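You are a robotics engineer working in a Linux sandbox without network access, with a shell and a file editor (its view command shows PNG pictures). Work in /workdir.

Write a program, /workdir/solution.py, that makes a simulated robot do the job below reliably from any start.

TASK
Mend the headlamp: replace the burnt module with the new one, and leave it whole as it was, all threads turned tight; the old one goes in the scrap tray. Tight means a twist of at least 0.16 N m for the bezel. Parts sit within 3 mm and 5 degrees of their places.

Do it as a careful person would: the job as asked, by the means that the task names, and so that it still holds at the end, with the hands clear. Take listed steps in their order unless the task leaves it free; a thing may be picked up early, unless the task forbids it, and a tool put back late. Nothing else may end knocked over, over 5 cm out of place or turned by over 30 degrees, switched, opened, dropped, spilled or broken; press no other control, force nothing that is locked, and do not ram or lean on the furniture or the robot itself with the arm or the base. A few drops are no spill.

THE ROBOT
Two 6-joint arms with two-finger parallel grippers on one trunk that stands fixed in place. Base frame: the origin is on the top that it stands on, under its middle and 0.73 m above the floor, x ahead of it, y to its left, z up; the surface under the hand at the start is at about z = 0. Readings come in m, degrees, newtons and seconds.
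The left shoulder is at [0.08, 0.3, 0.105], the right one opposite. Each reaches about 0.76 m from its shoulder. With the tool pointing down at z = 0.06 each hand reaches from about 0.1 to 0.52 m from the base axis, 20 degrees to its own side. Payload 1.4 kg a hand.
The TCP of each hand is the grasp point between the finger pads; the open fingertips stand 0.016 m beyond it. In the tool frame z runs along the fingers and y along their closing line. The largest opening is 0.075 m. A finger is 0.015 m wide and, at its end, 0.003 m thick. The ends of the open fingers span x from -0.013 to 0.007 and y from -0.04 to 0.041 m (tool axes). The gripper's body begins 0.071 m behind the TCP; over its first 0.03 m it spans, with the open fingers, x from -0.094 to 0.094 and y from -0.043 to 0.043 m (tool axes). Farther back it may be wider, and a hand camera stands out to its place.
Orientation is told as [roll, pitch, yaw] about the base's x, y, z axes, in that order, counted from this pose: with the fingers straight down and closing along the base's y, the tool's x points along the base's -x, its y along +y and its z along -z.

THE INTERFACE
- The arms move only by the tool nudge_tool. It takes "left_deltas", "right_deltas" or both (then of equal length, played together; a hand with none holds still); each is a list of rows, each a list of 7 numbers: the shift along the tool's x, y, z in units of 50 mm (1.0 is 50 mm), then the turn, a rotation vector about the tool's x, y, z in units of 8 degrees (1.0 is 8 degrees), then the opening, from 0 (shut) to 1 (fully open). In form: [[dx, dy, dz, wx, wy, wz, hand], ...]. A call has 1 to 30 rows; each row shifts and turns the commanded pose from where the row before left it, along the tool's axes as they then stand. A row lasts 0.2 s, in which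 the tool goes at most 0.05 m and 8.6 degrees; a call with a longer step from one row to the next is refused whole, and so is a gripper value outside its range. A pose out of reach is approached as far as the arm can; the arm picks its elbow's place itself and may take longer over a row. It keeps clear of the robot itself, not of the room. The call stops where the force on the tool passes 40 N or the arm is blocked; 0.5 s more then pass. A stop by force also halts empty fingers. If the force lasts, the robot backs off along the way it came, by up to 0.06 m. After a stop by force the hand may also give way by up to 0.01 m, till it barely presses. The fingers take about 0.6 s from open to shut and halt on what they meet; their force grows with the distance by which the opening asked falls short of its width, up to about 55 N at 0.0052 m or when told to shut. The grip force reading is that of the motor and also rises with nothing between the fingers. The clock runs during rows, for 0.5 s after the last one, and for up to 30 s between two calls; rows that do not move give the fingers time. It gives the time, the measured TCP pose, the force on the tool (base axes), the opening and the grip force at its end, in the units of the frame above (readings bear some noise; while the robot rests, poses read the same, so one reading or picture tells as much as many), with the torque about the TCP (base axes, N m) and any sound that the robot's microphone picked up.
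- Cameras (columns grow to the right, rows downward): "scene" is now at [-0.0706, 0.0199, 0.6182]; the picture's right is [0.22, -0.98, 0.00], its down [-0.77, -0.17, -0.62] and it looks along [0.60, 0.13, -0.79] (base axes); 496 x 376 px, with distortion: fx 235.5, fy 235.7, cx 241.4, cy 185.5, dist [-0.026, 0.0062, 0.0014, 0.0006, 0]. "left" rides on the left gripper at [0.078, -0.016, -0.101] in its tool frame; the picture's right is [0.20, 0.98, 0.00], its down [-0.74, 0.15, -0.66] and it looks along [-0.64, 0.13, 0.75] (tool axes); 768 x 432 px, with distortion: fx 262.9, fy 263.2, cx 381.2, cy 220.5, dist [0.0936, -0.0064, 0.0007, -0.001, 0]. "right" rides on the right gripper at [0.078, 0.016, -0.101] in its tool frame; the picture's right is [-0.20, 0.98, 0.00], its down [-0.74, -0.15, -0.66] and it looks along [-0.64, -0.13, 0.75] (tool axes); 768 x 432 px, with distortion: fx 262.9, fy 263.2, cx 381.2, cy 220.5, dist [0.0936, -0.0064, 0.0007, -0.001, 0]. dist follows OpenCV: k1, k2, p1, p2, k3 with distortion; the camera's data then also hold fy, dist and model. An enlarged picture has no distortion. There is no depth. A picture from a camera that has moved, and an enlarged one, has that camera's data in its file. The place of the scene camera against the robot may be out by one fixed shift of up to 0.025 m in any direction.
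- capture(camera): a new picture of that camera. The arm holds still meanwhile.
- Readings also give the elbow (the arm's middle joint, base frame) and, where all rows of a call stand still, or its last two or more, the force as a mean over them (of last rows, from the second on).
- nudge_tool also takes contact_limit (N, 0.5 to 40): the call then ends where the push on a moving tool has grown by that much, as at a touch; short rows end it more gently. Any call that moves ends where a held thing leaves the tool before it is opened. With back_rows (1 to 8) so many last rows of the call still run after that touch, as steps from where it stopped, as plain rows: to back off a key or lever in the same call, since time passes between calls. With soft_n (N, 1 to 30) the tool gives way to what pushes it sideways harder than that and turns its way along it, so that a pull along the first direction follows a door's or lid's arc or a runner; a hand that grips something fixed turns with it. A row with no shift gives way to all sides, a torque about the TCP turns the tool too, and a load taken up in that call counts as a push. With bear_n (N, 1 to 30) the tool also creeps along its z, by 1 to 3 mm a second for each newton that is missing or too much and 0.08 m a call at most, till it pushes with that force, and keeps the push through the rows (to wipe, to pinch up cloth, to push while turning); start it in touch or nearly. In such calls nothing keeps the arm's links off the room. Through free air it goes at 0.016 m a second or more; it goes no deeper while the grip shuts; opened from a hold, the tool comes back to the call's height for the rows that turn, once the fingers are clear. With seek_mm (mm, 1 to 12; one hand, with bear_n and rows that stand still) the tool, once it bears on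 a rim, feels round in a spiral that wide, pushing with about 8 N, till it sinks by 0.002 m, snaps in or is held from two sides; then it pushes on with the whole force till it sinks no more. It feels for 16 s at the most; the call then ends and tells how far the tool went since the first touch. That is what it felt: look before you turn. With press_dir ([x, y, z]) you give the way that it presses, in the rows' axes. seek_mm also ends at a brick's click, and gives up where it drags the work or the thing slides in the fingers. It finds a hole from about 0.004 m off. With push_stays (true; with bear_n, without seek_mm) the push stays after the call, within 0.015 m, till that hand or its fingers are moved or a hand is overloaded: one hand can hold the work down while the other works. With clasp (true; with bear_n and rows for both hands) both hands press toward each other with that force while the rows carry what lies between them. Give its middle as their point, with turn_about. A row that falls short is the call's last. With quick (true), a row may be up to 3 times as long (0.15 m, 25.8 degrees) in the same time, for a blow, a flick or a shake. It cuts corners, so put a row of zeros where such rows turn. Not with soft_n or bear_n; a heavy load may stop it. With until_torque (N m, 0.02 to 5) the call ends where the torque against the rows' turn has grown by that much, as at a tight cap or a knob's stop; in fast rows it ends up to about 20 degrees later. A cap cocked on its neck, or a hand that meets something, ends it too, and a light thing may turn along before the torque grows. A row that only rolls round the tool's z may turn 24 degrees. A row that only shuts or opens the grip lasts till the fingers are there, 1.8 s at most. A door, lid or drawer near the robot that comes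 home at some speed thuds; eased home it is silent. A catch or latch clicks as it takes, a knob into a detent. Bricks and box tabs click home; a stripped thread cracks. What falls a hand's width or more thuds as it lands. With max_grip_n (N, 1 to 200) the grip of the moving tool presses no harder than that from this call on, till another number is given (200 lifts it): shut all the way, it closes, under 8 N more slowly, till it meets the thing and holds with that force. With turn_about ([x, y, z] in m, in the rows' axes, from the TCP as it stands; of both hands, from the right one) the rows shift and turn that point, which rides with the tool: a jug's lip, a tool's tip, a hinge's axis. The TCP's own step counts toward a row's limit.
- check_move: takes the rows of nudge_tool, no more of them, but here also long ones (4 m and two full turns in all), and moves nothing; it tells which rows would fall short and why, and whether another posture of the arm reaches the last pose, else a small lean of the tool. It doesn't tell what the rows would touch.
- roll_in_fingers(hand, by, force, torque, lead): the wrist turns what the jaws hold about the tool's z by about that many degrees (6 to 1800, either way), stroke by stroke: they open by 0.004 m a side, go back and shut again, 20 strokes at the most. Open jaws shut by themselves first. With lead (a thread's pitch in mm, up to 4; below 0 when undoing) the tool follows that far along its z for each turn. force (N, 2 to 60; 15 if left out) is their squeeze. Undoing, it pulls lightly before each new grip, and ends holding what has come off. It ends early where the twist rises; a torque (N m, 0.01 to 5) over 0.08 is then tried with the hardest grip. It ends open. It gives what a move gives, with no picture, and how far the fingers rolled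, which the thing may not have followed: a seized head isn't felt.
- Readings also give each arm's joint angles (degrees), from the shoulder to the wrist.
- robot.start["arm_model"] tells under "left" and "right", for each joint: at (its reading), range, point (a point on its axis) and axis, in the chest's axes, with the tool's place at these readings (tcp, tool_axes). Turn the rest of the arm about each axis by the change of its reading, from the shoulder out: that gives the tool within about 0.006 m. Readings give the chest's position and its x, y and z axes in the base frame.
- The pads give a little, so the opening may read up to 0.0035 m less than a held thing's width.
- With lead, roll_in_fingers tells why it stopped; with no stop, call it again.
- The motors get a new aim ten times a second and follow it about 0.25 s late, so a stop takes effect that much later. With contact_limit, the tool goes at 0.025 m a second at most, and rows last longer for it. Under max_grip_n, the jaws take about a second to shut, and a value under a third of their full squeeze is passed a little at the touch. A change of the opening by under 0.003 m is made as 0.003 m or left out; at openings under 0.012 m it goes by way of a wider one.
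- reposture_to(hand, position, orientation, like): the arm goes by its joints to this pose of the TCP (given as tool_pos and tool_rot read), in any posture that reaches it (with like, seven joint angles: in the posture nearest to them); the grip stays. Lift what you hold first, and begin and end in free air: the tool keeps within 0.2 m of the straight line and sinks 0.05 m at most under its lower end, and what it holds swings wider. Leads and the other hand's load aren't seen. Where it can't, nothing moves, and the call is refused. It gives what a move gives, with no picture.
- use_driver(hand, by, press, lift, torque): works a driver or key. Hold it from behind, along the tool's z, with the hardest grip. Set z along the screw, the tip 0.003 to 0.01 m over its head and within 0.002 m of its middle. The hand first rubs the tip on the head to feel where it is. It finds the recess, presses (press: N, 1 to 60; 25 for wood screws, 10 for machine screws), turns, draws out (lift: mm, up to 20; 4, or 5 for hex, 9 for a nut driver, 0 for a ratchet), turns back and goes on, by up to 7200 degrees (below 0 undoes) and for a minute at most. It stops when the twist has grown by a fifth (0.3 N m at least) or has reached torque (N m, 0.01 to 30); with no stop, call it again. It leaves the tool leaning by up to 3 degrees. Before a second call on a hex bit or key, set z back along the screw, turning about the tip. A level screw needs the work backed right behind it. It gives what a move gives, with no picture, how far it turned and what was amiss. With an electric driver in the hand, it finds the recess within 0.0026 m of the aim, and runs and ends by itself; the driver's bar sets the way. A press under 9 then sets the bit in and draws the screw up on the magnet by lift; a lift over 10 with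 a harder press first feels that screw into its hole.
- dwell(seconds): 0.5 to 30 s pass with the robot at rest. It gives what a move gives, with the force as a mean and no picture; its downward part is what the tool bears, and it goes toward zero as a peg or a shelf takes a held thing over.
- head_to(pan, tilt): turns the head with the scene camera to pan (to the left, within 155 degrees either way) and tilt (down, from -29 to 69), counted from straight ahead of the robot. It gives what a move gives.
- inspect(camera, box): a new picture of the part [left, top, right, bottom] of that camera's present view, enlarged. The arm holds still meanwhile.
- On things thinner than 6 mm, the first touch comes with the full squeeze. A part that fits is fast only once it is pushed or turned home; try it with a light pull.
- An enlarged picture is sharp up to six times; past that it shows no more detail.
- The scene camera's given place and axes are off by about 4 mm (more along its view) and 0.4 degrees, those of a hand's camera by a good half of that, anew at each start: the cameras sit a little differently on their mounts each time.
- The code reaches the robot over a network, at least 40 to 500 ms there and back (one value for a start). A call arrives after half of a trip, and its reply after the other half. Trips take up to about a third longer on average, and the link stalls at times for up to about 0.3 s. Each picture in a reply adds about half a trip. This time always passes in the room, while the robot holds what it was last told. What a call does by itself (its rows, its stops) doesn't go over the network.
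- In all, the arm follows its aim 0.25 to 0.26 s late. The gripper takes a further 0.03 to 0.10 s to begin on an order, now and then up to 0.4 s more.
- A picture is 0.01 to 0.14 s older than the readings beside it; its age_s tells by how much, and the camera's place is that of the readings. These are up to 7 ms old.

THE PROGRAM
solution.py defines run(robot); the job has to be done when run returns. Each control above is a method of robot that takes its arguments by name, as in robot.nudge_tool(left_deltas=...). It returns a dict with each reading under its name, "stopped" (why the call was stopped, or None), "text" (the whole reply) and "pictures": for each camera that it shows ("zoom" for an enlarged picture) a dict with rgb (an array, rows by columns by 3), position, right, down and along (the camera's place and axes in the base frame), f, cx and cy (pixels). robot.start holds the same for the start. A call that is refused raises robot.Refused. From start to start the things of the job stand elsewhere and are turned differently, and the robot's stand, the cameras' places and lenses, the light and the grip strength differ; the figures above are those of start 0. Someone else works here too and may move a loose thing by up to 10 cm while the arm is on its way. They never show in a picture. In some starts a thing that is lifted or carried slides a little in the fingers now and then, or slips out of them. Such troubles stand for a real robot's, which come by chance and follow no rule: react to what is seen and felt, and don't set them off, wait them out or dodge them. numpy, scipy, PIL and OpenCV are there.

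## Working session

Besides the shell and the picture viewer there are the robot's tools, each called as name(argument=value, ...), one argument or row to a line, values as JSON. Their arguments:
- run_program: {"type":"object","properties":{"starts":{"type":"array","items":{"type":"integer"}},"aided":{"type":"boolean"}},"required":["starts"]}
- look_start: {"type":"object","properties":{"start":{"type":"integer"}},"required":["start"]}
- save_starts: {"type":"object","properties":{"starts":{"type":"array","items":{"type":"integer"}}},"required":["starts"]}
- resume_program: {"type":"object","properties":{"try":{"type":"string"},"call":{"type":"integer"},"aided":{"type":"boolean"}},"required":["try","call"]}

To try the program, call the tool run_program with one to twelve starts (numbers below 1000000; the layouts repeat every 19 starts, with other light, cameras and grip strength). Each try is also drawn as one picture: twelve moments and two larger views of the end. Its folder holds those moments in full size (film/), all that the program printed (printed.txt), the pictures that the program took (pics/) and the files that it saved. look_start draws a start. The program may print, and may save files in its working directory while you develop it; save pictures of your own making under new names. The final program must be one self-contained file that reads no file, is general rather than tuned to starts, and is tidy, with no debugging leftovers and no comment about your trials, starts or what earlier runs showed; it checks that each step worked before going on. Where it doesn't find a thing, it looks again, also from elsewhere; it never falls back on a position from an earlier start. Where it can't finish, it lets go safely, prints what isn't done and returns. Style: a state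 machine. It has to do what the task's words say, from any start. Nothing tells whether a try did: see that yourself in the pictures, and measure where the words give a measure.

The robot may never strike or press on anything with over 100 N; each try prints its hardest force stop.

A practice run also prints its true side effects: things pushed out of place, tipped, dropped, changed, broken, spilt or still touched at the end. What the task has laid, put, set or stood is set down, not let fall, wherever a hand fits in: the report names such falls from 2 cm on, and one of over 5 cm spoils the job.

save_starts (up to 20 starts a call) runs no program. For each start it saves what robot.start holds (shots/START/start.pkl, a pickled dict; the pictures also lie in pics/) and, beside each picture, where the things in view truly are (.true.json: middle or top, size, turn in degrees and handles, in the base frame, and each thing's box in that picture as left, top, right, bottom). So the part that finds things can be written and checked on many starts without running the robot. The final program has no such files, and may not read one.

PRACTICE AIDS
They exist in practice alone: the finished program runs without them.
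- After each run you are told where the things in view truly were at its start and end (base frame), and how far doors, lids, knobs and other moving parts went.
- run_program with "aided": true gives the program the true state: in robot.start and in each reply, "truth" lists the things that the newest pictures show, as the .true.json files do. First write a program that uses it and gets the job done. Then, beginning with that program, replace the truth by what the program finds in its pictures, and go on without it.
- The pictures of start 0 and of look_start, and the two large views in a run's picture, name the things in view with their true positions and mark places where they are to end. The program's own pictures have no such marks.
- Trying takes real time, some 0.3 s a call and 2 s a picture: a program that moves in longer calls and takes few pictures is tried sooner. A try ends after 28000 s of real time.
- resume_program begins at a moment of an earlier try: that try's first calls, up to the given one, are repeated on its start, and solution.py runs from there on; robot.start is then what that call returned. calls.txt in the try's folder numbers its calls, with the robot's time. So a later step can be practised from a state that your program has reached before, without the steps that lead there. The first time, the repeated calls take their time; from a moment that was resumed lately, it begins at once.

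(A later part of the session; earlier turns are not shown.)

```bash
cd /workdir; cat src/30_calib.py src/40_parts.py
```

```text
# ---------------------------------------------------------------- where the cameras and hands truly are

def settle_on_rim(view, pose_of, mean, information):
    """Fits the parameters behind a camera's pose to the board's rim; None if the rim does not bear it out."""
    if view.rim.shape[1] < 25:
        return None
    values = mean
    for scale in (40, 15, 5, 1.5, 0.5):
        values, total, miss = robust_fit(lambda x: view.rim_misses(pose_of(x)), values, mean, information, scale)
    if np.mean(np.abs(miss) < 1) < 0.5 or (values - mean) @ information @ (values - mean) > 60:
        return None
    return values, total


def find_board(view):
    """Places the scene camera in the world, whose frame is the board's; returns the base's pose or None."""
    if view.rim.shape[1] < 25:
        return None
    rim = view.on_plane(view.rim[0], BOARD_TOP, view.told)[:, :2]
    middle, sides, angle = cv2.minAreaRect(rim.astype(np.float32))
    if np.abs(np.sort(sides) / BOARD_HALF / 2 - 1).max() > 0.2:
        return None
    yaw = np.radians((angle + (90 if sides[0] > sides[1] else 0) + 90) % 180 - 90)
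    base = np.linalg.inv(frame(turn(yaw * UP), at_height(middle, 0)))
    fit = settle_on_rim(view, lambda x: base @ view.told @ nudge_frame(x), np.zeros(6), spread([0.02] * 3, [0.02] * 3))
    if fit is None:
        return None
    view.pose = base @ view.told @ nudge_frame(fit[0])
    return base


def finger_corners(side, width):
    corners = FINGERS + np.array([[[0, -width / 2, 0]], [[0, width / 2, 0]]])
    return corners * [1, 1 if side == "right" else -1, 1]


def find_mount(view, side, nominal):
    """The hand camera's pose in tool axes, from the outline of the open fingers; None if they are unclear."""
    points, ways = [], []
    for corners in finger_corners(side, OPEN_WIDTH):
        away = np.array([0, np.sign(corners[0, 1]), 0])
        for a, b, count, outward in zip(corners, corners[1:], (10, 3, 1, 6, 12), (-away, -away, [1, 0, 1], away, away)):
            points += [a + (b - a) * (0.08 + 0.84 * (i + 0.5) / count) for i in range(count)]
            ways += [[unit(b - a), outward]] * count
    points, ways = np.array(points), np.array(ways)
    shifts = grid((0.005, 0.001), (0.005, 0.001), (0.009, 0.001))
    pixels = view.project(points - (shifts @ nominal[:3, :3].T)[:, None], nominal)
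    support = view.support(pixels, view.normals(points, ways, nominal)[1], 1)
    values = np.r_[0, 0, 0, shifts[support.argmax()]]
    for reach in (3, 2):
        pixels, normals = view.normals(points, ways, nominal @ nudge_frame(values))
        found, clear = view.edges(pixels, normals, reach, 1)
        values, _, miss = robust_fit(
            lambda x: np.sum((view.project(points, nominal @ nudge_frame(x)) - found) * normals, 1)[clear],
            values, np.zeros(6), spread([0.003] * 3, 0.0015, 0.0015, 0.003), reach / 5)
    return nominal @ nudge_frame(values) if np.sum(np.abs(miss) < 0.6) > 0.6 * len(points) else None


class Calibration:
    """Maps an arm's read joint angles to its tool's true pose, learning from each sight of the board.

    Parameters: lasting joint offsets, the joints' play at the moment, and the base's pose.
    """

    PLAY = np.radians([0.17, 0.08, 0.08, 0.08, 0.08, 0.1])
    DRIFT = np.radians(0.04)

    def __init__(self, chain, base):
        self.chain, self.base = chain, base
        self.values = np.zeros(18)
        self.covariance = np.linalg.inv(spread(np.radians([2, 2, 2, 3, 3, 3]), self.PLAY,
                                               0.002, 0.002, 0.015, 0.02, 0.02, 0.002))

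    def tool(self, angles, values=None):
        values = self.values if values is None else values
        return self.base @ nudge_frame(values[12:]) @ self.chain.forward(angles + values[:6] + values[6:12])

    def angles(self, goal, seed):
        """Read joint angles that put the tool at the goal, or None."""
        offsets = self.values[:6] + self.values[6:12]
        found = self.chain.inverse(np.linalg.inv(self.base @ nudge_frame(self.values[12:])) @ goal, seed + offsets)
        return None if found is None else found - offsets

    def learn(self, view, angles, mount):
        mean, covariance = self.values.copy(), self.covariance.copy()
        mean[6:12] = covariance[6:12] = covariance[:, 6:12] = 0
        covariance += np.diag(np.r_[[self.DRIFT] * 6, self.PLAY, np.zeros(6)] ** 2)
        fit = settle_on_rim(view, lambda x: self.tool(angles, x) @ mount, mean, np.linalg.inv(covariance))
        if fit is not None:
            self.values, self.covariance = fit[0], np.linalg.inv(fit[1])
        return fit is not None

    def learn_height(self, angles, point, z, doubt):
        """Takes in that a point, given in tool axes, truly lies at the height z."""
        def height(values):
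            return apply(self.tool(angles, values), point)[2]

        slope = np.array([(height(self.values + 1e-6 * e) - height(self.values)) / 1e-6 for e in np.eye(18)])
        gain = self.covariance @ slope / (slope @ self.covariance @ slope + doubt ** 2)
        self.values = self.values + gain * (z - height(self.values))
        self.covariance = self.covariance - np.outer(gain, slope @ self.covariance)


# ---------------------------------------------------------------- the round parts

class Shape:
    """A round part whose foot is its origin; sizes are given in millimetres.

    A ring is (radius, height, arc, rising): arc says which stretch of it shows, rising is as in View.edges.
    A wall is (radius, lower height, upper height, rising) and gives the two sides of the outline.
    """

    def __init__(self, name, radius, height, rings, walls=()):
        self.name, self.radius, self.height = name, radius / 1000, height / 1000
        self.rings, self.walls = rings, walls
        self.enough = 0.55

    def outline(self, pose, eye, count):
        """Outline seen from the eye, in the part's axes: points, (tangent, outward) pairs and polarity."""
        x, y, _ = (eye - pose[:3, 3]) @ pose[:3, :3]
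        limb = np.arccos(min(0.95, self.radius / max(np.hypot(x, y), 1e-6)))
        arcs = {"near": (-limb, limb), "far": (limb, 2 * np.pi - limb), "all": (-np.pi, np.pi)}
        rows = []
        for radius, height, arc, rising in self.rings:
            low, high = arcs[arc]
            steps = int(count * (high - low) * np.sqrt(radius / 15))
            rows += [(radius, height, low + (high - low) * (i + 0.5) / steps, 0, rising) for i in range(steps)]
        for radius, low, high, rising in self.walls:
            steps = max(2, int(count * (high - low) / 20))
            rows += [(radius, height, angle, 1, rising)
                     for height in np.linspace(low, high, steps) for angle in (-limb, limb)]
        radius, height, angle, upright, rising = np.transpose(rows)
        angle += np.arctan2(y, x)
        outward = np.stack([np.cos(angle), np.sin(angle), 0 * angle], 1)
        tangent = np.where(upright[:, None], UP, np.cross(UP, outward))
        return (radius[:, None] * outward + height[:, None] * UP) / 1000, np.stack([tangent, outward], 1), rising

    def hull(self, pose):
        angles = np.linspace(0, 2 * np.pi, 24)
        return apply(pose, [(self.radius * np.cos(a), self.radius * np.sin(a), z)
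                            for a in angles for z in (0, self.height)])

    def spot(self, view, pose, shifts):
        """Tries the part at each shift from the pose; returns up to three distinct poses with their support."""
        points, ways, rising = self.outline(pose, view.pose[:3, 3], 5)
        points = apply(pose, points)
        pixels = view.project(points + shifts[:, None])
        support = view.support(pixels, view.normals(points, ways @ pose[:3, :3].T)[1], rising)
        middles, floor, best = pixels.mean(1), max(0.4, 0.8 * support.max()), []
        while len(best) < 3 and support.max() > floor:
            best.append((frame(origin=shifts[support.argmax()]) @ pose, support.max()))
            support[np.linalg.norm(middles - middles[support.argmax()], axis=1) < 3] = 0
        return best

    def fit(self, view, pose, expected, tilt, rise):
        """Draws the outline from the pose onto the edges; tilt and height may be off the expected by about so much.

        Returns the new pose and the share of the outline that lies on edges.
        """
        information = spread(tilt, tilt, 1e-3, 0.05, 0.05, rise)
        start = np.linalg.inv(expected) @ pose
        values = np.r_[turn_vector(start[:3, :3]), start[:3, 3]]
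        for reach in np.maximum(2, view.pixels_per_metre(pose[:3, 3]) / 1000 * np.array([1.4, 1.1, 0.8, 0.5, 0.3])):
            pose = expected @ nudge_frame(values)
            points, ways, rising = self.outline(pose, view.pose[:3, 3], 14)
            pixels, normals = view.normals(apply(pose, points), ways @ pose[:3, :3].T)
            found, clear = view.edges(pixels, normals, reach, rising)
            values, _, miss = robust_fit(
                lambda x: np.sum((view.project(apply(expected @ nudge_frame(x), points)) - found) * normals, 1)[clear],
                values, np.zeros(6), information, reach / 2.5)
        shown = max(view.shows(pixels).sum(), 0.3 * len(pixels))
        return expected @ nudge_frame(values), np.sum(np.abs(miss) < reach / 2) / shown


class Part(Shape):
    """A shape that gets handled.

    A face is (radius, height, tones against the board's). The pads take the part at the height pads
    above its foot with the force squeeze; on the lamp its foot sits at the height seat.
    """

    def __init__(self, name, radius, height, rings, walls, faces, pads, squeeze, seat):
        super().__init__(name, radius, height, rings, walls)
        self.pads, self.squeeze, self.seat = pads / 1000, squeeze, seat / 1000
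        angles = np.linspace(0, 2 * np.pi, 6, endpoint=False)
        self.face_points = np.array([(r * np.cos(a), r * np.sin(a), z) for r, z, _ in faces for a in angles]) / 1000
        self.face_tones = np.repeat([tones for _, _, tones in faces], len(angles), 0)

    def unlikeness(self, view, feet):
        """How far the colours are from those of the part standing at each foot, from 0 to 1."""
        pixels = view.project(feet[:, None] + self.face_points)
        miss = np.sum(((view.sample(view.tones, pixels) - view.board_tones - self.face_tones) / TONE_DOUBT) ** 2, -1)
        return np.where(view.shows(pixels), miss / (miss + 3), 1).mean(1)

    def likely_feet(self, view, z):
        """The spots on or near the board where the colours best suit the part."""
        feet = grid((BOARD_HALF[0] + 0.1, 0.002), (BOARD_HALF[1] + 0.1, 0.002), (0, 1)) + z * UP
        unlikeness, best = self.unlikeness(view, feet), []
        while len(best) < 4 and unlikeness.min() < 0.6:
            best.append(feet[unlikeness.argmin()])
            unlikeness[np.linalg.norm(feet - best[-1], axis=1) < self.radius] = 1
        return best


NECK = Shape("neck", 19, 7, [(19.0, 0, "near", 0), (17.7, 7, "near", 0), (13.55, 7, "all", 1)])
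STACK = Shape("neck and reflector", 19, 44,
              [(19.0, 0, "near", 0), (17.7, 7, "near", 0), (17.65, 12, "near", 0), (17.7, 44, "all", -1)])
OLD_MODULE = Part("burnt module", 12.2, 18,
                  rings=[(12.15, 16.3, "far", 1), (12.15, 16.3, "near", -1), (9.7, 17.4, "all", 0), (12.15, 0, "near", 1)],
                  walls=[(12.15, 2, 15, 1)],
                  faces=[(6, 17.4, (-0.85, 0.27, 0.05)), (11, 17, (-0.75, 0.17, -0.04))],
                  pads=14.5, squeeze=15, seat=43)
NEW_MODULE = Part("new module", 12.2, 18,
                  rings=[(12.15, 16.3, "far", 0), (9.7, 17.4, "all", -1), (12.2, 0, "near", 0)],
                  walls=[(12.2, 2, 15, 0)],
                  faces=[(1, 19, (0.35, 0.19, 0.5)), (6.5, 17.4, (0.55, 0.11, -0.04))],
                  pads=14.5, squeeze=15, seat=43)
OPTICS = Part("reflector and lens", 17.7, 32,
              rings=[(17.7, 32, "all", -1), (17.75, 23, "near", 0), (17.65, 0, "near", 0)],
              walls=[(17.7, 2, 22, 0)],
              faces=[(5, 32, (0.35, 0.01, -0.09)), (14, 32, (0.3, 0.02, -0.09))],
              pads=11, squeeze=15, seat=55)
BEZEL = Part("bezel", 23.6, 48.6,
             rings=[(23.6, 0, "near", 1), (14.55, 48.6, "near", 0), (14.55, 48.6, "far", 1), (22.25, 48.4, "far", 1)],
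             walls=[(23.65, 3, 40, 1)],
             faces=[(8, 48.6, (-1.5, 0.1, -0.04)), (18.5, 48.6, (-0.9, 0.08, -0.12))],
             pads=18, squeeze=22, seat=48)


def find_patch(view, redness, yellowness, z):
    """Middle and sides of the largest patch on or near the board whose colour lies in the given ranges, or None."""
    _, red, yellow = np.moveaxis(view.tones - view.board_tones, -1, 0)
    mask = (redness[0] < red) & (red < redness[1]) & (yellowness[0] < yellow) & (yellow < yellowness[1])
    mask = cv2.morphologyEx(mask.astype(np.uint8), cv2.MORPH_OPEN, np.ones((3, 3)))
    if len(rows) < 40:
        return None
    points = view.on_plane(view.rays(np.c_[columns, rows].astype(float)), z)[:, :2]
    points = points[np.all(np.abs(points) < BOARD_HALF + [0.04, 0.12], 1)]
    if len(points) < 40:
        return None
    points = points[np.linalg.norm(points - np.median(points, 0), axis=1) < 0.08]
    if len(points) < 40:
        return None
    middle, sides, _ = cv2.minAreaRect(points.astype(np.float32))
    return np.array(middle), np.sort(sides)


def find_lamp(view):
    """Foot of the lamp's neck, roughly, or None."""
    patch = find_patch(view, (0.62, 1.1), (0.2, 1.0), BODY_TOP - 0.005)
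    return at_height(patch[0], BODY_TOP) if patch and 0.03 < patch[1][0] and patch[1][1] < 0.1 else None


def find_tray(view):
    """Middle of the scrap tray's floor, or None unless all of it is seen."""
    patch = find_patch(view, (0.9, 3.0), (-0.3, 0.2), TRAY_FLOOR + 0.007)
    return at_height(patch[0], TRAY_FLOOR) if patch and np.abs(patch[1] - TRAY_SIDES - 0.008).max() < 0.02 else None
```

```bash
cd /workdir; cat src/50_arm.py
```

```text
# ---------------------------------------------------------------- the arms

class Trouble(Exception):
    """A step did not turn out as it should."""


def hold_for(part, lean):
    """Tool pose in the axes of an upright part that the pads take."""
    return frame(turn([0, -np.radians(lean), 0]) @ FINGERS_DOWN, part.pads * UP) @ frame(origin=-PADS)


class Arm:
    """One arm with its gripper and camera.

    It is steered by the foot of an upright part that it holds or is about to take: hold is the tool's pose
    in that part's axes, and spin (degrees) turns the hand clockwise from the line out of the shoulder.
    """

    FRICTION = np.radians([0.2, 0.7, 0.55, 0.4, 0.25, 0.35])
    SHAKE = np.outer([2.2, -1.9, 1.6, -1.4, 1.25, -1.1, 1.0, -0.9, 0.8, -0.7, 0], FRICTION * [1, 1, -1, 1, 1, 1])

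    def __init__(self, robot, side, base):
        self.robot, self.side = robot, side
        self.chain = Chain(robot.start, side)
        self.calibration = Calibration(self.chain, base)
        self.shoulder = apply(base, self.chain.points[0])
        self.outward = base[:3, 1] * (1 if side == "left" else -1)
        self.ahead = base[:3, 0]
        self.read(robot.start)
        self.command = self.goal = self.angles
        self.opening, self.part = 1.0, None
        self.hold, self.spin = frame(FINGERS_DOWN), 0
        view = View(robot.start["pictures"][side])
        self.told_mount = np.linalg.inv(self.chain.forward(self.angles)) @ view.told
        self.mount = find_mount(view, side, self.told_mount)

    def read(self, reply):
        reading = {key[len(self.side) + 1:]: value for key, value in reply.items() if key.startswith(self.side + "_")}
        axes = Rotation.from_euler("xyz", reading["tool_rot"], degrees=True).as_matrix() @ FINGERS_DOWN
        rough = np.radians(reading["joint angles"])[self.chain.joints]
        fine = self.chain.inverse(frame(axes, reading["tool_pos"]), rough)
        self.angles = rough if fine is None else fine
        self.width, self.twist = reading["gripper_width"], reading["ft_torque"][2]

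    @property
    def tool(self):
        return self.calibration.tool(self.angles)

    @property
    def held(self):
        """Pose of the part that the hand holds or aims at."""
        return self.tool @ np.linalg.inv(self.hold)

    def bearing(self, point):
        return np.arctan2(point[1] - self.shoulder[1], point[0] - self.shoulder[0])

    def stand(self, point, spin):
        return frame(turn((self.bearing(point) - np.radians(spin)) * UP), point)

    def margin(self, point, spin, hold):
        """Degrees left to the nearest joint limit, or to a stretched elbow, in that pose."""
        seed = np.r_[self.bearing(point), self.chain.home[1:5], np.radians(spin)]
        angles = self.calibration.angles(self.stand(point, spin) @ hold, seed)
        if angles is None:
            return -90
        low, high = self.chain.limits.T
        return np.degrees(min(np.min(angles - low), np.min(high - angles), (angles[2] - np.radians(35)) / 2))

    def send(self, rows, **options):
        try:
            reply = self.robot.nudge_tool(**{self.side + "_deltas": rows}, **options)
        except self.robot.Refused as refusal:
            raise Trouble(f"a move was refused ({refusal})")
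        self.read(reply)
        if reply["stopped"]:
            self.command = self.goal = self.angles
            raise Trouble(f"the {self.side} arm stopped ({reply['stopped']})")

    def play(self, commands):
        """Commands the joint angles one after the other, a row each."""
        low, high = (self.chain.limits + np.radians([0.5, -0.5])).T
        rows, angles = [], self.command
        for target in np.clip(commands, low, high):
            whole = np.linalg.inv(self.chain.forward(angles)) @ self.chain.forward(target)
            pieces = 1 + int(max(np.linalg.norm(whole[:3, 3]) / 0.047,
                                 np.degrees(np.linalg.norm(turn_vector(whole[:3, :3]))) / 8.3))
            poses = [self.chain.forward(between) for between in np.linspace(angles, target, pieces + 1)]
            for before, after in zip(poses, poses[1:]):
                step = np.linalg.inv(before) @ after
                rows.append(np.r_[step[:3, 3] / 0.05, np.degrees(turn_vector(step[:3, :3])) / 8, self.opening].tolist())
            angles = target
        for first in range(0, len(rows), 30):
            self.send(rows[first:first + 30])
        self.command = angles
        if self.part and not self.holds(self.part):
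            raise Trouble(f"the {self.part.name} left the fingers")

    def follow(self, poses):
        """Moves the tool through the poses, leading each joint by its friction."""
        path = [self.goal]
        for pose in poses:
            path.append(self.calibration.angles(pose, path[-1]))
            if path[-1] is None:
                raise Trouble(f"the {self.side} arm cannot reach")
        self.play(path[1:] + self.FRICTION * np.clip(np.diff(path, axis=0) / np.radians(0.08), -1, 1))
        self.goal = path[-1]

    def move(self, point, spin=None, step=0.025, swing=6.5):
        """Takes the part's foot straight to the point, by at most step metres and swing degrees a row."""
        self.spin = self.spin if spin is None else spin
        start = self.calibration.tool(self.goal) @ np.linalg.inv(self.hold)
        origin = start[:3, 3]
        first_spin = (np.degrees(self.bearing(origin) - np.arctan2(start[1, 0], start[0, 0])) + 180) % 360 - 180
        tilt = turn_vector(self.stand(origin, first_spin)[:3, :3].T @ start[:3, :3])
        rows = 1 + int(max(np.linalg.norm(point - origin) / step, abs(self.spin - first_spin) / swing,
                           np.degrees(np.linalg.norm(tilt)) / swing))
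        self.follow([self.stand(origin + (point - origin) * t, first_spin + (self.spin - first_spin) * t)
                     @ frame(turn(tilt * (1 - t))) @ self.hold for t in np.arange(1, rows + 1) / rows])

    def shake(self, point):
        """Comes to rest on the point with a fading shake, which frees the joints from their friction."""
        goal = self.calibration.angles(self.stand(point, self.spin) @ self.hold, self.goal)
        if goal is None:
            raise Trouble(f"the {self.side} arm cannot reach")
        self.play(goal + self.SHAKE)
        self.goal = goal

    def settle(self, point):
        """Comes to rest on a point in free air; what it misses by shows how far the command has crept."""
        self.shake(point)
        self.command = self.command + 0.4 * (self.angles - self.command)

    def rise(self, z):
        if self.held[2, 3] < z - 0.002:
            self.move(at_height(self.held[:3, 3], z), step=0.012)

    def holds(self, part):
        return abs(self.width - 2 * part.radius + 0.0013) < 0.002

    def open(self, width=OPEN_WIDTH):
        self.opening, self.part = min(1.0, width / OPEN_WIDTH), None
        self.send([[0, 0, 0, 0, 0, 0, self.opening]])

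    def close(self, part, squeeze=None):
        self.opening = 0.0
        self.send([[0, 0, 0, 0, 0, 0, 0.0]], max_grip_n=squeeze or part.squeeze)
        if not self.holds(part):
            raise Trouble(f"the fingers did not close on the {part.name}")
        self.part = part

    def placed(self, picture):
        """The view of a picture from this hand's camera, with the fingers marked."""
        view, tool = View(picture), self.tool
        view.pose = tool @ self.mount
        for corners in finger_corners(self.side, self.width):
            view.hide(apply(tool, [*corners[2:], [0.008, corners[2, 1], -0.05]]), 0.0005)
        return view

    def look(self):
        """A wide view, from which the arm also learns where it truly is."""
        picture = self.robot.capture(camera=self.side)["pictures"][self.side]
        bare = View(picture)
        if self.mount is None:
            self.mount = find_mount(bare, self.side, self.told_mount)
            if self.mount is None:
                raise Trouble(f"the {self.side} fingers cannot be made out")
        self.sure = self.calibration.learn(bare, self.angles, self.mount)
        return self.placed(picture)

    def close_up(self, wide, points):
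        box = wide.box_round(points)
        return self.placed(self.robot.inspect(camera=self.side, box=box)["pictures"]["zoom"])

    def measure(self, wide, *sought):
        """Poses of shapes, each given with its expected pose and how far off it may be; None for one not seen.

        Earlier shapes may cover later ones. Those that stand at a known height refine the calibration.
        """
        tool, close, poses = self.tool, None, []
        for shape, expected, reach in sought:
            held = shape is self.part
            tilt, rise = (0.08, 0.005) if held else (0.01, 0.002)
            spots = shape.spot(wide, expected, grid((reach, 0.001), (reach, 0.001), (0.006 if held else 0.003, 0.001)))
            if spots and close is None:
                close = self.close_up(wide, np.vstack([shape.hull(spots[0][0])] + [s.hull(p) for s, p, _ in sought[1:]]))
            fits = [shape.fit(close, shape.fit(wide, pose, expected, tilt, rise)[0], expected, tilt, rise)
                    for pose, _ in spots]
            pose, share = max(fits, key=lambda fit: fit[1], default=(None, 0))
            poses.append(np.linalg.inv(tool) @ pose if share > shape.enough else None)
            if share > 0.7 and not held and expected[2, 3] in (BOARD_TOP, BODY_TOP):
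                doubt = 0.025 * np.sum(wide.local(pose[:3, 3]) ** 2)
                self.calibration.learn_height(self.angles, poses[-1][:3, 3], expected[2, 3], doubt)
            for view in filter(None, (wide, close)):
                view.hide(shape.hull(expected if poses[-1] is None else pose), 0.0005)
        return [None if pose is None else self.tool @ pose for pose in poses]
```

```bash
cd /workdir; cat src/60_job.py; cat dev.py; cat vf.py; cat build.py
```

```text
# ---------------------------------------------------------------- the job

class Step(Enum):
    SURVEY = "find the things"
    UNSCREW = "unscrew the bezel"
    PARK_BEZEL = "take off the bezel"
    PARK_OPTICS = "take off the reflector and lens"
    SCRAP_OLD = "put the burnt module in the scrap tray"
    FIT_NEW = "put in the new module"
    FIT_OPTICS = "put back the reflector and lens"
    FIT_BEZEL = "put back the bezel"
    TIGHTEN = "screw the bezel tight"
    DONE = "clear the hands"


STROKE = 100
PITCH = 0.0015
BEZEL_HOME = 0.0435
TRIES = 4


def tilt_of(pose):
    return float(np.degrees(np.arccos(min(1.0, pose[2, 2]))))


class Job:
    def __init__(self, robot):
        self.robot = robot
        self.arms = []
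        self.scene = self.lamp = self.tray = None
        self.feet = {}

    # -- seeing

    def overview(self):
        """An enlarged view of the board from the scene camera."""
        box = self.scene.box_round(grid(*[(half + 0.05, 2 * half + 0.1) for half in BOARD_HALF], (0, 1)))
        view = View(self.robot.inspect(camera="scene", box=box)["pictures"]["zoom"])
        view.pose = self.scene.pose
        return view

    def on_lamp(self, part):
        return part in self.feet and distance(self.feet[part], self.lamp) < 0.012

    def find_standing(self, view, part):
        """Foot of the part if it stands free anywhere in the view, or None."""
        best, merit = None, 0.55
        for foot in part.likely_feet(view, BOARD_TOP):
            for pose, support in part.spot(view, frame(origin=foot), grid((0.005, 0.001), (0.005, 0.001), (0, 1))):
                if support > merit and part.unlikeness(view, pose[None, :3, 3]) < 0.6:
                    best, merit = at_height(pose[:3, 3], BOARD_TOP), support
        return best

    def search(self, part, view=None):
        """Finds a part that is not where it was: in the view at hand, from above, then from nearby."""
        def views():
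            if view:
                yield view
            for arm in self.arms:
                self.rest(arm)
            yield self.overview()
            for arm in self.arms:
                for spin in (0, 60, -60):
                    yield self.look_over_board(arm, spin)
                self.rest(arm)

        for each in views():
            foot = self.find_standing(each, part)
            if foot is not None:
                self.feet[part] = foot
                return
        raise Trouble(f"the {part.name} is nowhere to be seen")

    def sight(self, arm, part, reach, wide=None):
        """Foot of a part that stands near where it was last seen, or None."""
        foot = self.feet[part]
        shape = NECK if part is OLD_MODULE and self.on_lamp(part) else part
        pose, = arm.measure(wide or arm.look(), (shape, frame(origin=foot), reach))
        if pose is None:
            return None
        self.feet[part] = pose[:3, 3] if part is BEZEL and self.on_lamp(part) else at_height(pose[:3, 3], foot[2])
        return pose[:3, 3]

    # -- moving

    def skyline(self):
        """Height at which things pass over all that stands on the board."""
        return 0.008 + max([BODY_TOP + NECK.height] + [foot[2] + part.height for part, foot in self.feet.items()])

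    def clear_height(self, arm, hold=None):
        """Height of the foot at which the fingertips, and a part between them, pass over everything."""
        tips = apply(arm.hold if hold is None else hold, PADS + 0.004 * UP)[2]
        return self.skyline() - (0 if arm.part else tips - 0.006)

    def travel(self, arm, point, spin, hold=None):
        arm.rise(self.clear_height(arm))
        if hold is not None:
            arm.hold = hold
        arm.move(at_height(point, max(point[2], self.clear_height(arm))), spin)

    def rest(self, arm):
        point = at_height(arm.shoulder + 0.24 * arm.ahead + 0.09 * arm.outward, 0.15)
        if distance(arm.tool[:3, 3], point) > 0.03:
            self.travel(arm, point, 0, frame(FINGERS_DOWN))

    def use(self, arm):
        for other in self.arms:
            if other is not arm:
                self.rest(other)
        return arm

    def look_over_board(self, arm, spin):
        way = unit(at_height(-arm.shoulder, 0))
        self.travel(self.use(arm), at_height(arm.shoulder + 0.26 * way, 0.17), spin, frame(FINGERS_DOWN))
        return arm.look()

    def crowding(self, arm, part, foot, spin):
        """How far the open fingers would stand into other things."""
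        others = [(self.feet[p], p.radius) for p in self.feet if p is not part] + [(self.tray, 0.057)]
        others += [(self.lamp + [0, y, 0], 0.05 if y == 0 else 0.02) for y in np.arange(-5, 6) * 0.03]
        fingers = apply(arm.stand(foot, spin), [[0, y * (part.radius + 0.022), 0] for y in (-1, 1)])
        return sum(max(0, radius - distance(finger, place)) for place, radius in others for finger in fingers
                   if distance(place, foot) > radius)

    def plan(self, part, goal):
        """The arm, its hold and its spins here and there that best bring the part to the goal."""
        options, top = [], self.skyline()
        for arm in self.arms:
            for lean in (0, 10, 18, 25):
                hold, best = hold_for(part, lean), []
                for foot in (self.feet[part], goal):
                    high = at_height(foot, top if distance(foot, self.lamp) > 0.012 else part.seat + part.height)
                    best.append(max(
                        (min(6, arm.margin(foot, spin, hold), arm.margin(high, spin, hold)) - abs(spin) / 100
                         - (200 * self.crowding(arm, part, foot, spin) if foot[2] < BODY_TOP - 0.01 else 0), spin)
                        for spin in (0, -30, 30, -60, 60, -90, 90, -STROKE, STROKE)))
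                merit = min(best)[0] + 0.2 * max(best)[0] - lean / 15 - 3 * distance(arm.shoulder, goal)
                options.append((merit, arm, hold, best[0][1], best[1][1]))
        merit, *choice = max(options, key=lambda option: option[0])
        if merit < -8:
            raise Trouble(f"the {part.name} is out of reach")
        return choice

    # -- handling

    def close_on(self, arm, part, squeeze=None):
        """Centres the open fingers on the part, which is nearly between them, and shuts them."""
        for _ in range(3):
            arm.settle(self.feet[part])
            foot = self.sight(arm, part, 0.004)
            if foot is None:
                raise Trouble(f"the {part.name} is not between the fingers")
            if np.linalg.norm(arm.held[:3, 3] - foot) < 0.0015:
                break
        arm.close(part, squeeze)

    def reach_round(self, arm, part, spin, hold):
        """Brings the open fingers down round the part; False if it has gone from its place."""
        self.travel(self.use(arm), self.feet[part], spin, hold)
        arm.open(2 * part.radius + 0.028)
        wide = arm.look()
        foot = self.sight(arm, part, 0.018, wide)
        if foot is None:
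            if self.on_lamp(part):
                raise Trouble(f"the {part.name} is not seen on the lamp")
            self.search(part, arm.look())
            return False
        arm.move(at_height(foot, arm.held[2, 3]))
        arm.move(foot, step=0.008)
        return True

    def fetch(self, part, goal):
        """Takes the part and lifts it clear; returns the arm and its spin for the goal."""
        for _ in range(TRIES):
            arm, hold, spin, spin_there = self.plan(part, goal)
            if self.reach_round(arm, part, spin, hold):
                self.close_on(arm, part)
                return arm, spin_there
        raise Trouble(f"the {part.name} is not where it was seen")

    def lift(self, arm):
        """Lifts the held part clear of all else and notes how it sits in the fingers."""
        part = arm.part
        foot = self.feet.pop(part)
        try:
            arm.move(at_height(foot, self.skyline()), step=0.008)
            self.note_hold(arm, arm.measure(arm.look(), (part, arm.held, 0.005))[0])
        except Trouble:
            self.feet[part] = foot
            raise

    def note_hold(self, arm, pose):
        if pose is not None:
            arm.hold = np.linalg.inv(pose) @ arm.tool

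    def let_go(self, arm, foot):
        """Opens the fingers, draws back and checks that the part stands where it was put."""
        part = arm.part
        arm.open(2 * part.radius + 0.016)
        self.feet[part] = foot
        arm.rise(self.clear_height(arm))
        return self.sight(arm, part, 0.008)

    def set_down(self, arm, foot):
        part = arm.part
        arm.move(foot + 0.012 * UP, step=0.012)
        self.note_hold(arm, arm.measure(arm.look(), (part, arm.held, 0.005))[0])
        arm.move(foot + 0.006 * UP)
        arm.move(foot - 0.0015 * UP, step=0.002)
        if self.let_go(arm, foot) is None:
            raise Trouble(f"the {part.name} does not stand where it was put")

    def park(self, part, aside):
        """Stands the part on the board between the lamp and the robot."""
        side = min(self.arms, key=lambda arm: distance(arm.shoulder, self.lamp))
        foot = at_height(self.lamp - 0.077 * side.ahead + aside * side.outward, BOARD_TOP)
        arm, spin = self.fetch(part, foot)
        self.lift(arm)
        self.travel(arm, foot, spin)
        self.set_down(arm, foot)

    def line_up(self, arm, z, slack):
        """Holds the part with its foot at that height right over the lamp's neck."""
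        target = STACK if self.on_lamp(OPTICS) else NECK
        for _ in range(5):
            arm.settle(at_height(self.lamp, z))
            held, neck = arm.measure(arm.look(), (arm.part, arm.held, 0.004), (target, frame(origin=self.lamp), 0.005))
            self.note_hold(arm, held)
            if neck is not None:
                self.lamp = at_height(neck[:3, 3], BODY_TOP)
            if distance(arm.held[:3, 3], self.lamp) < slack and tilt_of(arm.held) < 1.2:
                return

    def seated(self, arm):
        self.note_hold(arm, arm.measure(arm.look(), (arm.part, arm.held, 0.004))[0])
        return arm.held[2, 3] < arm.part.seat + 0.001

    def fit(self, part, hover, slack):
        """Brings the part to the lamp and lowers it from the hover height onto its seat."""
        arm, spin = self.fetch(part, at_height(self.lamp, part.seat))
        self.lift(arm)
        self.travel(arm, self.lamp, spin)
        for _ in range(TRIES):
            arm.move(at_height(self.lamp, hover), step=0.005)
            self.line_up(arm, hover, slack)
            pressed = at_height(self.lamp, part.seat - 0.002)
            arm.move(pressed, step=0.003)
            if self.seated(arm):
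                break
            arm.shake(pressed)
            if self.seated(arm):
                break
        else:
            raise Trouble(f"the {part.name} does not go onto its seat")
        foot = self.let_go(arm, at_height(self.lamp, part.seat))
        if foot is None or foot[2] > part.seat + 0.0015:
            raise Trouble(f"the {part.name} does not sit right")

    def begin_strokes(self, spin):
        hold = hold_for(BEZEL, 0)
        arm = max(self.arms, key=lambda arm: arm.margin(self.feet[BEZEL], 0, hold) - 50 * distance(arm.shoulder, self.lamp))
        self.reach_round(arm, BEZEL, spin, hold)
        return arm

    # -- the steps

    def survey(self):
        if not self.arms:
            self.scene = View(self.robot.start["pictures"]["scene"])
            base = find_board(self.scene)
            if base is None:
                raise Trouble("the board is not seen")
            self.arms = [Arm(self.robot, side, base) for side in ("left", "right")]
        self.lamp = find_lamp(self.scene)
        if self.lamp is None:
            raise Trouble("the lamp is not seen")
        self.feet = {OLD_MODULE: self.lamp, OPTICS: at_height(self.lamp, OPTICS.seat),
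                     BEZEL: at_height(self.lamp, BEZEL_HOME)}
        for arm in sorted(self.arms, key=lambda arm: -distance(arm.shoulder, self.lamp)):
            for spin in (-50, 50, 0):
                wide = self.look_over_board(arm, spin)
            if not arm.sure:
                raise Trouble(f"the {arm.side} hand does not see the board")
            if self.sight(arm, BEZEL, 0.02, wide) is None:
                raise Trouble("the bezel is not seen")
        self.lamp = at_height(self.feet[BEZEL], BODY_TOP)
        self.feet.update({part: at_height(self.lamp, part.seat) for part in (OLD_MODULE, OPTICS)})
        self.tray = find_tray(self.scene)
        self.search(NEW_MODULE, wide)
        return Step.UNSCREW

    def unscrew(self):
        arm = self.begin_strokes(STROKE)
        for _ in range(6):
            arm.move(self.feet[BEZEL], STROKE)
            self.close_on(arm, BEZEL, 30)
            arm.move(self.feet[BEZEL], -STROKE)
            arm.open()
        return Step.PARK_BEZEL

    def park_bezel(self):
        self.park(BEZEL, 0.12)
        return Step.PARK_OPTICS

    def park_optics(self):
        self.park(OPTICS, 0.02)
        return Step.SCRAP_OLD

    def scrap_old(self):
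        arm, spin = self.fetch(OLD_MODULE, self.tray)
        self.lift(arm)
        self.travel(arm, self.tray, spin)
        tray = find_tray(arm.look())
        if tray is None:
            raise Trouble("the tray is not seen")
        self.tray = tray
        self.travel(arm, self.tray, spin)
        self.set_down(arm, self.tray)
        return Step.FIT_NEW

    def fit_new(self):
        self.fit(NEW_MODULE, 0.057, 0.0015)
        return Step.FIT_OPTICS

    def fit_optics(self):
        self.fit(OPTICS, 0.07, 0.001)
        return Step.FIT_BEZEL

    def fit_bezel(self):
        self.fit(BEZEL, 0.093, 0.001)
        return Step.TIGHTEN

    def tighten(self):
        arm = self.begin_strokes(-STROKE)
        twists, loaded = [], 0
        for _ in range(8):
            arm.move(self.feet[BEZEL], -STROKE)
            self.close_on(arm, BEZEL)
            foot, load = self.feet[BEZEL], 0
            while arm.spin < STROKE:
                angle = 2 if load > 0.15 else 6 if load > 0.07 else 20
                arm.move(foot - PITCH * (arm.spin + angle + STROKE) / 360 * UP, min(STROKE, arm.spin + angle))
                twists.append(arm.twist)
                load = arm.twist - np.median(twists[:20])
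                loaded += angle * (load > 0.15)
                if load > 0.28 or loaded > 36:
                    arm.open()
                    return Step.DONE
            arm.open()
        raise Trouble("the bezel does not get tight")

    def run(self):
        step, failures = Step.SURVEY, 0
        while step is not Step.DONE:
            try:
                step, failures = getattr(self, step.name.lower())(), 0
            except Trouble as trouble:
                print(f"Trying to {step.value}: {trouble}.")
                break
        for arm in self.arms:
            self.rest(arm)


def run(robot):
    Job(robot).run()
"""Development wrapper: logs calls, fits and the truth."""
import sys,pickle,time,traceback,importlib,numpy as np,cv2
sys.path.insert(0,'/workdir')
import lamp
from lamp import *
np.set_printoptions(suppress=True,linewidth=220,precision=1,floatmode='fixed')
G=dict(clock=0,n=0,truth={},pic=0,Bc=None); FITS=[]; SH=[]
def out(*a):
    with open('dbg.txt','a') as f: print(f"[{G['n']} {G['clock']:.0f}s]",*a,file=f)
def W(p): return (np.asarray(p)+(G['Bc'] if G['Bc'] is not None else 0))*1000
class Rec:
    def __init__(s,r): s.r=r; s.start=r.start; s.Refused=r.Refused; s.see(r.start)
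    def see(s,r):
        G['clock']=r.get('clock',G['clock'])
        for t in r.get('truth') or []:
            if 'centre' in t:
                if t['name']=='headlamp board': G['Bc']=np.array([*t['centre'][:2],0])
                if any(k in t['name'] for k in ('switch','board','leaflet')) or 'foot_top_z' not in t: continue
                v=(*t['centre'][:2],t['foot_top_z'][0],t['tilt'])
                if G['truth'].get(t['name'])!=v: out('      TRUTH',t['name'],np.array(v[:3])*1000,'tilt',t['tilt'],'yaw',t['yaw'])
                G['truth'][t['name']]=v
    def __getattr__(s,name):
        def call(**kw):
            G['n']+=1; r=getattr(s.r,name)(**kw); s.see(r); G['last']=r
            for p in r.get('pictures',{}).values(): p['n']=G['n']
            extra=[l for l in r['text'].split('\n') if any(k in l for k in ('sound','hear','reach','stopp','Stop','click','thud','crack'))]
            if r['stopped'] or extra: out('   NOTE',r['stopped'],extra)
            return r
        return call
def wrap(cls,name,fn,before=None):
    if not hasattr(cls,name): return
    f=getattr(cls,name)
    def g(s,*a,**k):
        pre=before(s,*a,**k) if before else None
        r=f(s,*a,**k); fn(s,r,pre,*a,**k); return r
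    setattr(cls,name,g)
def st(a):
    r=G['last']; h=a.held; e=(a.tool[:3,3]-a.calibration.tool(a.goal)[:3,3])*1000
    return f"{a.side[0]} foot {W(h[:3,3])} tilt {lamp.tilt_of(h):.1f} spin {a.spin:.0f} err {e} F {r.get(a.side+'_wrist_force')} tw {a.twist} w {a.width}"
for m in ('move','shake'): wrap(Arm,m,lambda s,r,pre,*a,m=m,**k:out(m,st(s)))
for m in ('open','close'): wrap(Arm,m,lambda s,r,pre,*a,m=m,**k:out(m,st(s),G['last'].get(s.side+'_gripper_force')))
wrap(Arm,'look',lambda s,r,pre:out('  look',s.sure,'jump',(s.tool[:3,3]-pre)*1000,'dq',np.degrees(s.calibration.values[:6])),lambda s:s.tool[:3,3])
wrap(Arm,'shake',lambda s,r,pre,*a:SH.append((G['n'],s.side,s.part is not None,s.goal,s.angles,s.command)))
wrap(View,'__init__',lambda s,r,pre,p:setattr(s,'n',p.get('n',0)))
def spot(s,r,pre,v,*a,**k): G['sup']=[round(float(x[1]),2) for x in r]; r or out('    nospot',s.name)
wrap(Shape,'spot',spot)
def fit(s,r,pre,v,p,ex,tilt,rise):
    FITS.append(dict(n=v.n,name=s.name,cam=v.pose,pose=r[0],start=p,expected=ex,rise=rise,share=r[1],tilt=tilt,hidden=np.packbits(v.hidden),zoom=not v.lens.any(),truth=dict(G['truth']),Bc=G['Bc']))
    if not v.lens.any(): out('    fit',s.name,W(r[0][:3,3]),'tilt',np.degrees(r[0][:2,2]),f"sup {G['sup']} share {r[1]:.2f}")
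wrap(Shape,'fit',fit)
wrap(Job,'plan',lambda s,r,pre,part,*a:out('PLAN',part.name,r[0].side,'lean',round(float(np.degrees(np.arcsin(r[1][0,2])))),r[2:]))
wrap(Job,'find_standing',lambda s,r,pre,v,part:out('  find',part.name,v.n,None if r is None else W(r)))
for step in Step: wrap(Job,step.name.lower(),lambda *a,**k:None,lambda s,step=step:out('=====',step.name))
for name in ('find_tray','find_lamp'):
    def g(v,f=getattr(lamp,name),name=name):
        r=f(v); out('  '+name,v.n,None if r is None else W(r)); return r
    setattr(lamp,name,g)
_t=Trouble.__init__
def ti(s,*a): _t(s,*a); out('!!!! TROUBLE',*a)
Trouble.__init__=ti
def run(robot):
    t=time.time()
    try: lamp.run(Rec(robot))
    except Exception: out(traceback.format_exc()); print(traceback.format_exc()[-600:])
    finally: out('END real',round(time.time()-t)); pickle.dump(FITS,open('fits.pkl','wb')); pickle.dump(SH,open('shakes.pkl','wb'))
"""python3 vf.py run n1 n2 ... : draws the fits of these calls"""
from t_cal import *
import sys,os,lamp
SH={s.name:s for s in vars(lamp).values() if isinstance(s,Shape)}
def load(run):
    calls=[l.split() for l in open(f'/workdir/runs/{run}/calls.txt')]; ns=[int(c[0]) for c in calls if c[-1] in('capture','inspect')]
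    fs=sorted((f for f in glob.glob(f'/workdir/runs/{run}/pics/*.png') if not os.path.basename(f).startswith('000')),key=lambda f:int(os.path.basename(f).split('_')[0]))
    return dict(zip(ns[len(ns)-len(fs):],fs))
def pic(f):
    p=json.load(open(f[:-4]+'.json')); p['rgb']=cv2.imread(f)[...,::-1]; return p
def view(files,F):
    v=View(pic(files[F['n']])); v.pose=F['cam']; v.hidden=np.unpackbits(F['hidden'])[:v.hidden.size].reshape(v.hidden.shape).copy(); return v
def draw(v,sh,pose,im=None):
    im=np.clip(v.rgb*(1-.25*v.hidden[...,None]),0,255).astype(np.uint8).copy() if im is None else im
    pts,ways,r=sh.outline(pose,v.pose[:3,3],8); px,n=v.normals(apply(pose,pts),ways@pose[:3,:3].T); f,cl=v.edges(px,n,3,r)
    for p,g,c,s in zip(px,f,cl,v.shows(px)):
        m=np.linalg.norm(p-g)
        if s: cv2.circle(im,tuple(np.round(p*16).astype(int)),16,(0,255,0) if c and m<1 else (255,255,0) if c else (255,0,0),-1,cv2.LINE_AA,4)
    return im
if __name__=='__main__':
    ims=[]
    for a in sys.argv[1:]:
        if '_' in a: run=a; files=load(run); Fs=pickle.load(open(f'runs/{run}/fits.pkl','rb')); continue
        n=int(a); im=None
        for F in Fs:
            if F['n']==n: im=draw(view(files,F),SH[F['name']],F['pose'],im)
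        ims.append(pic(files[n])['rgb'].copy() if im is None else im)
    mont(ims,'pics/m.png',2)
import glob
open('/workdir/lamp.py','w').write(''.join(open(f).read() for f in sorted(glob.glob('/workdir/src/*.py'))).rstrip()+'\n')
```

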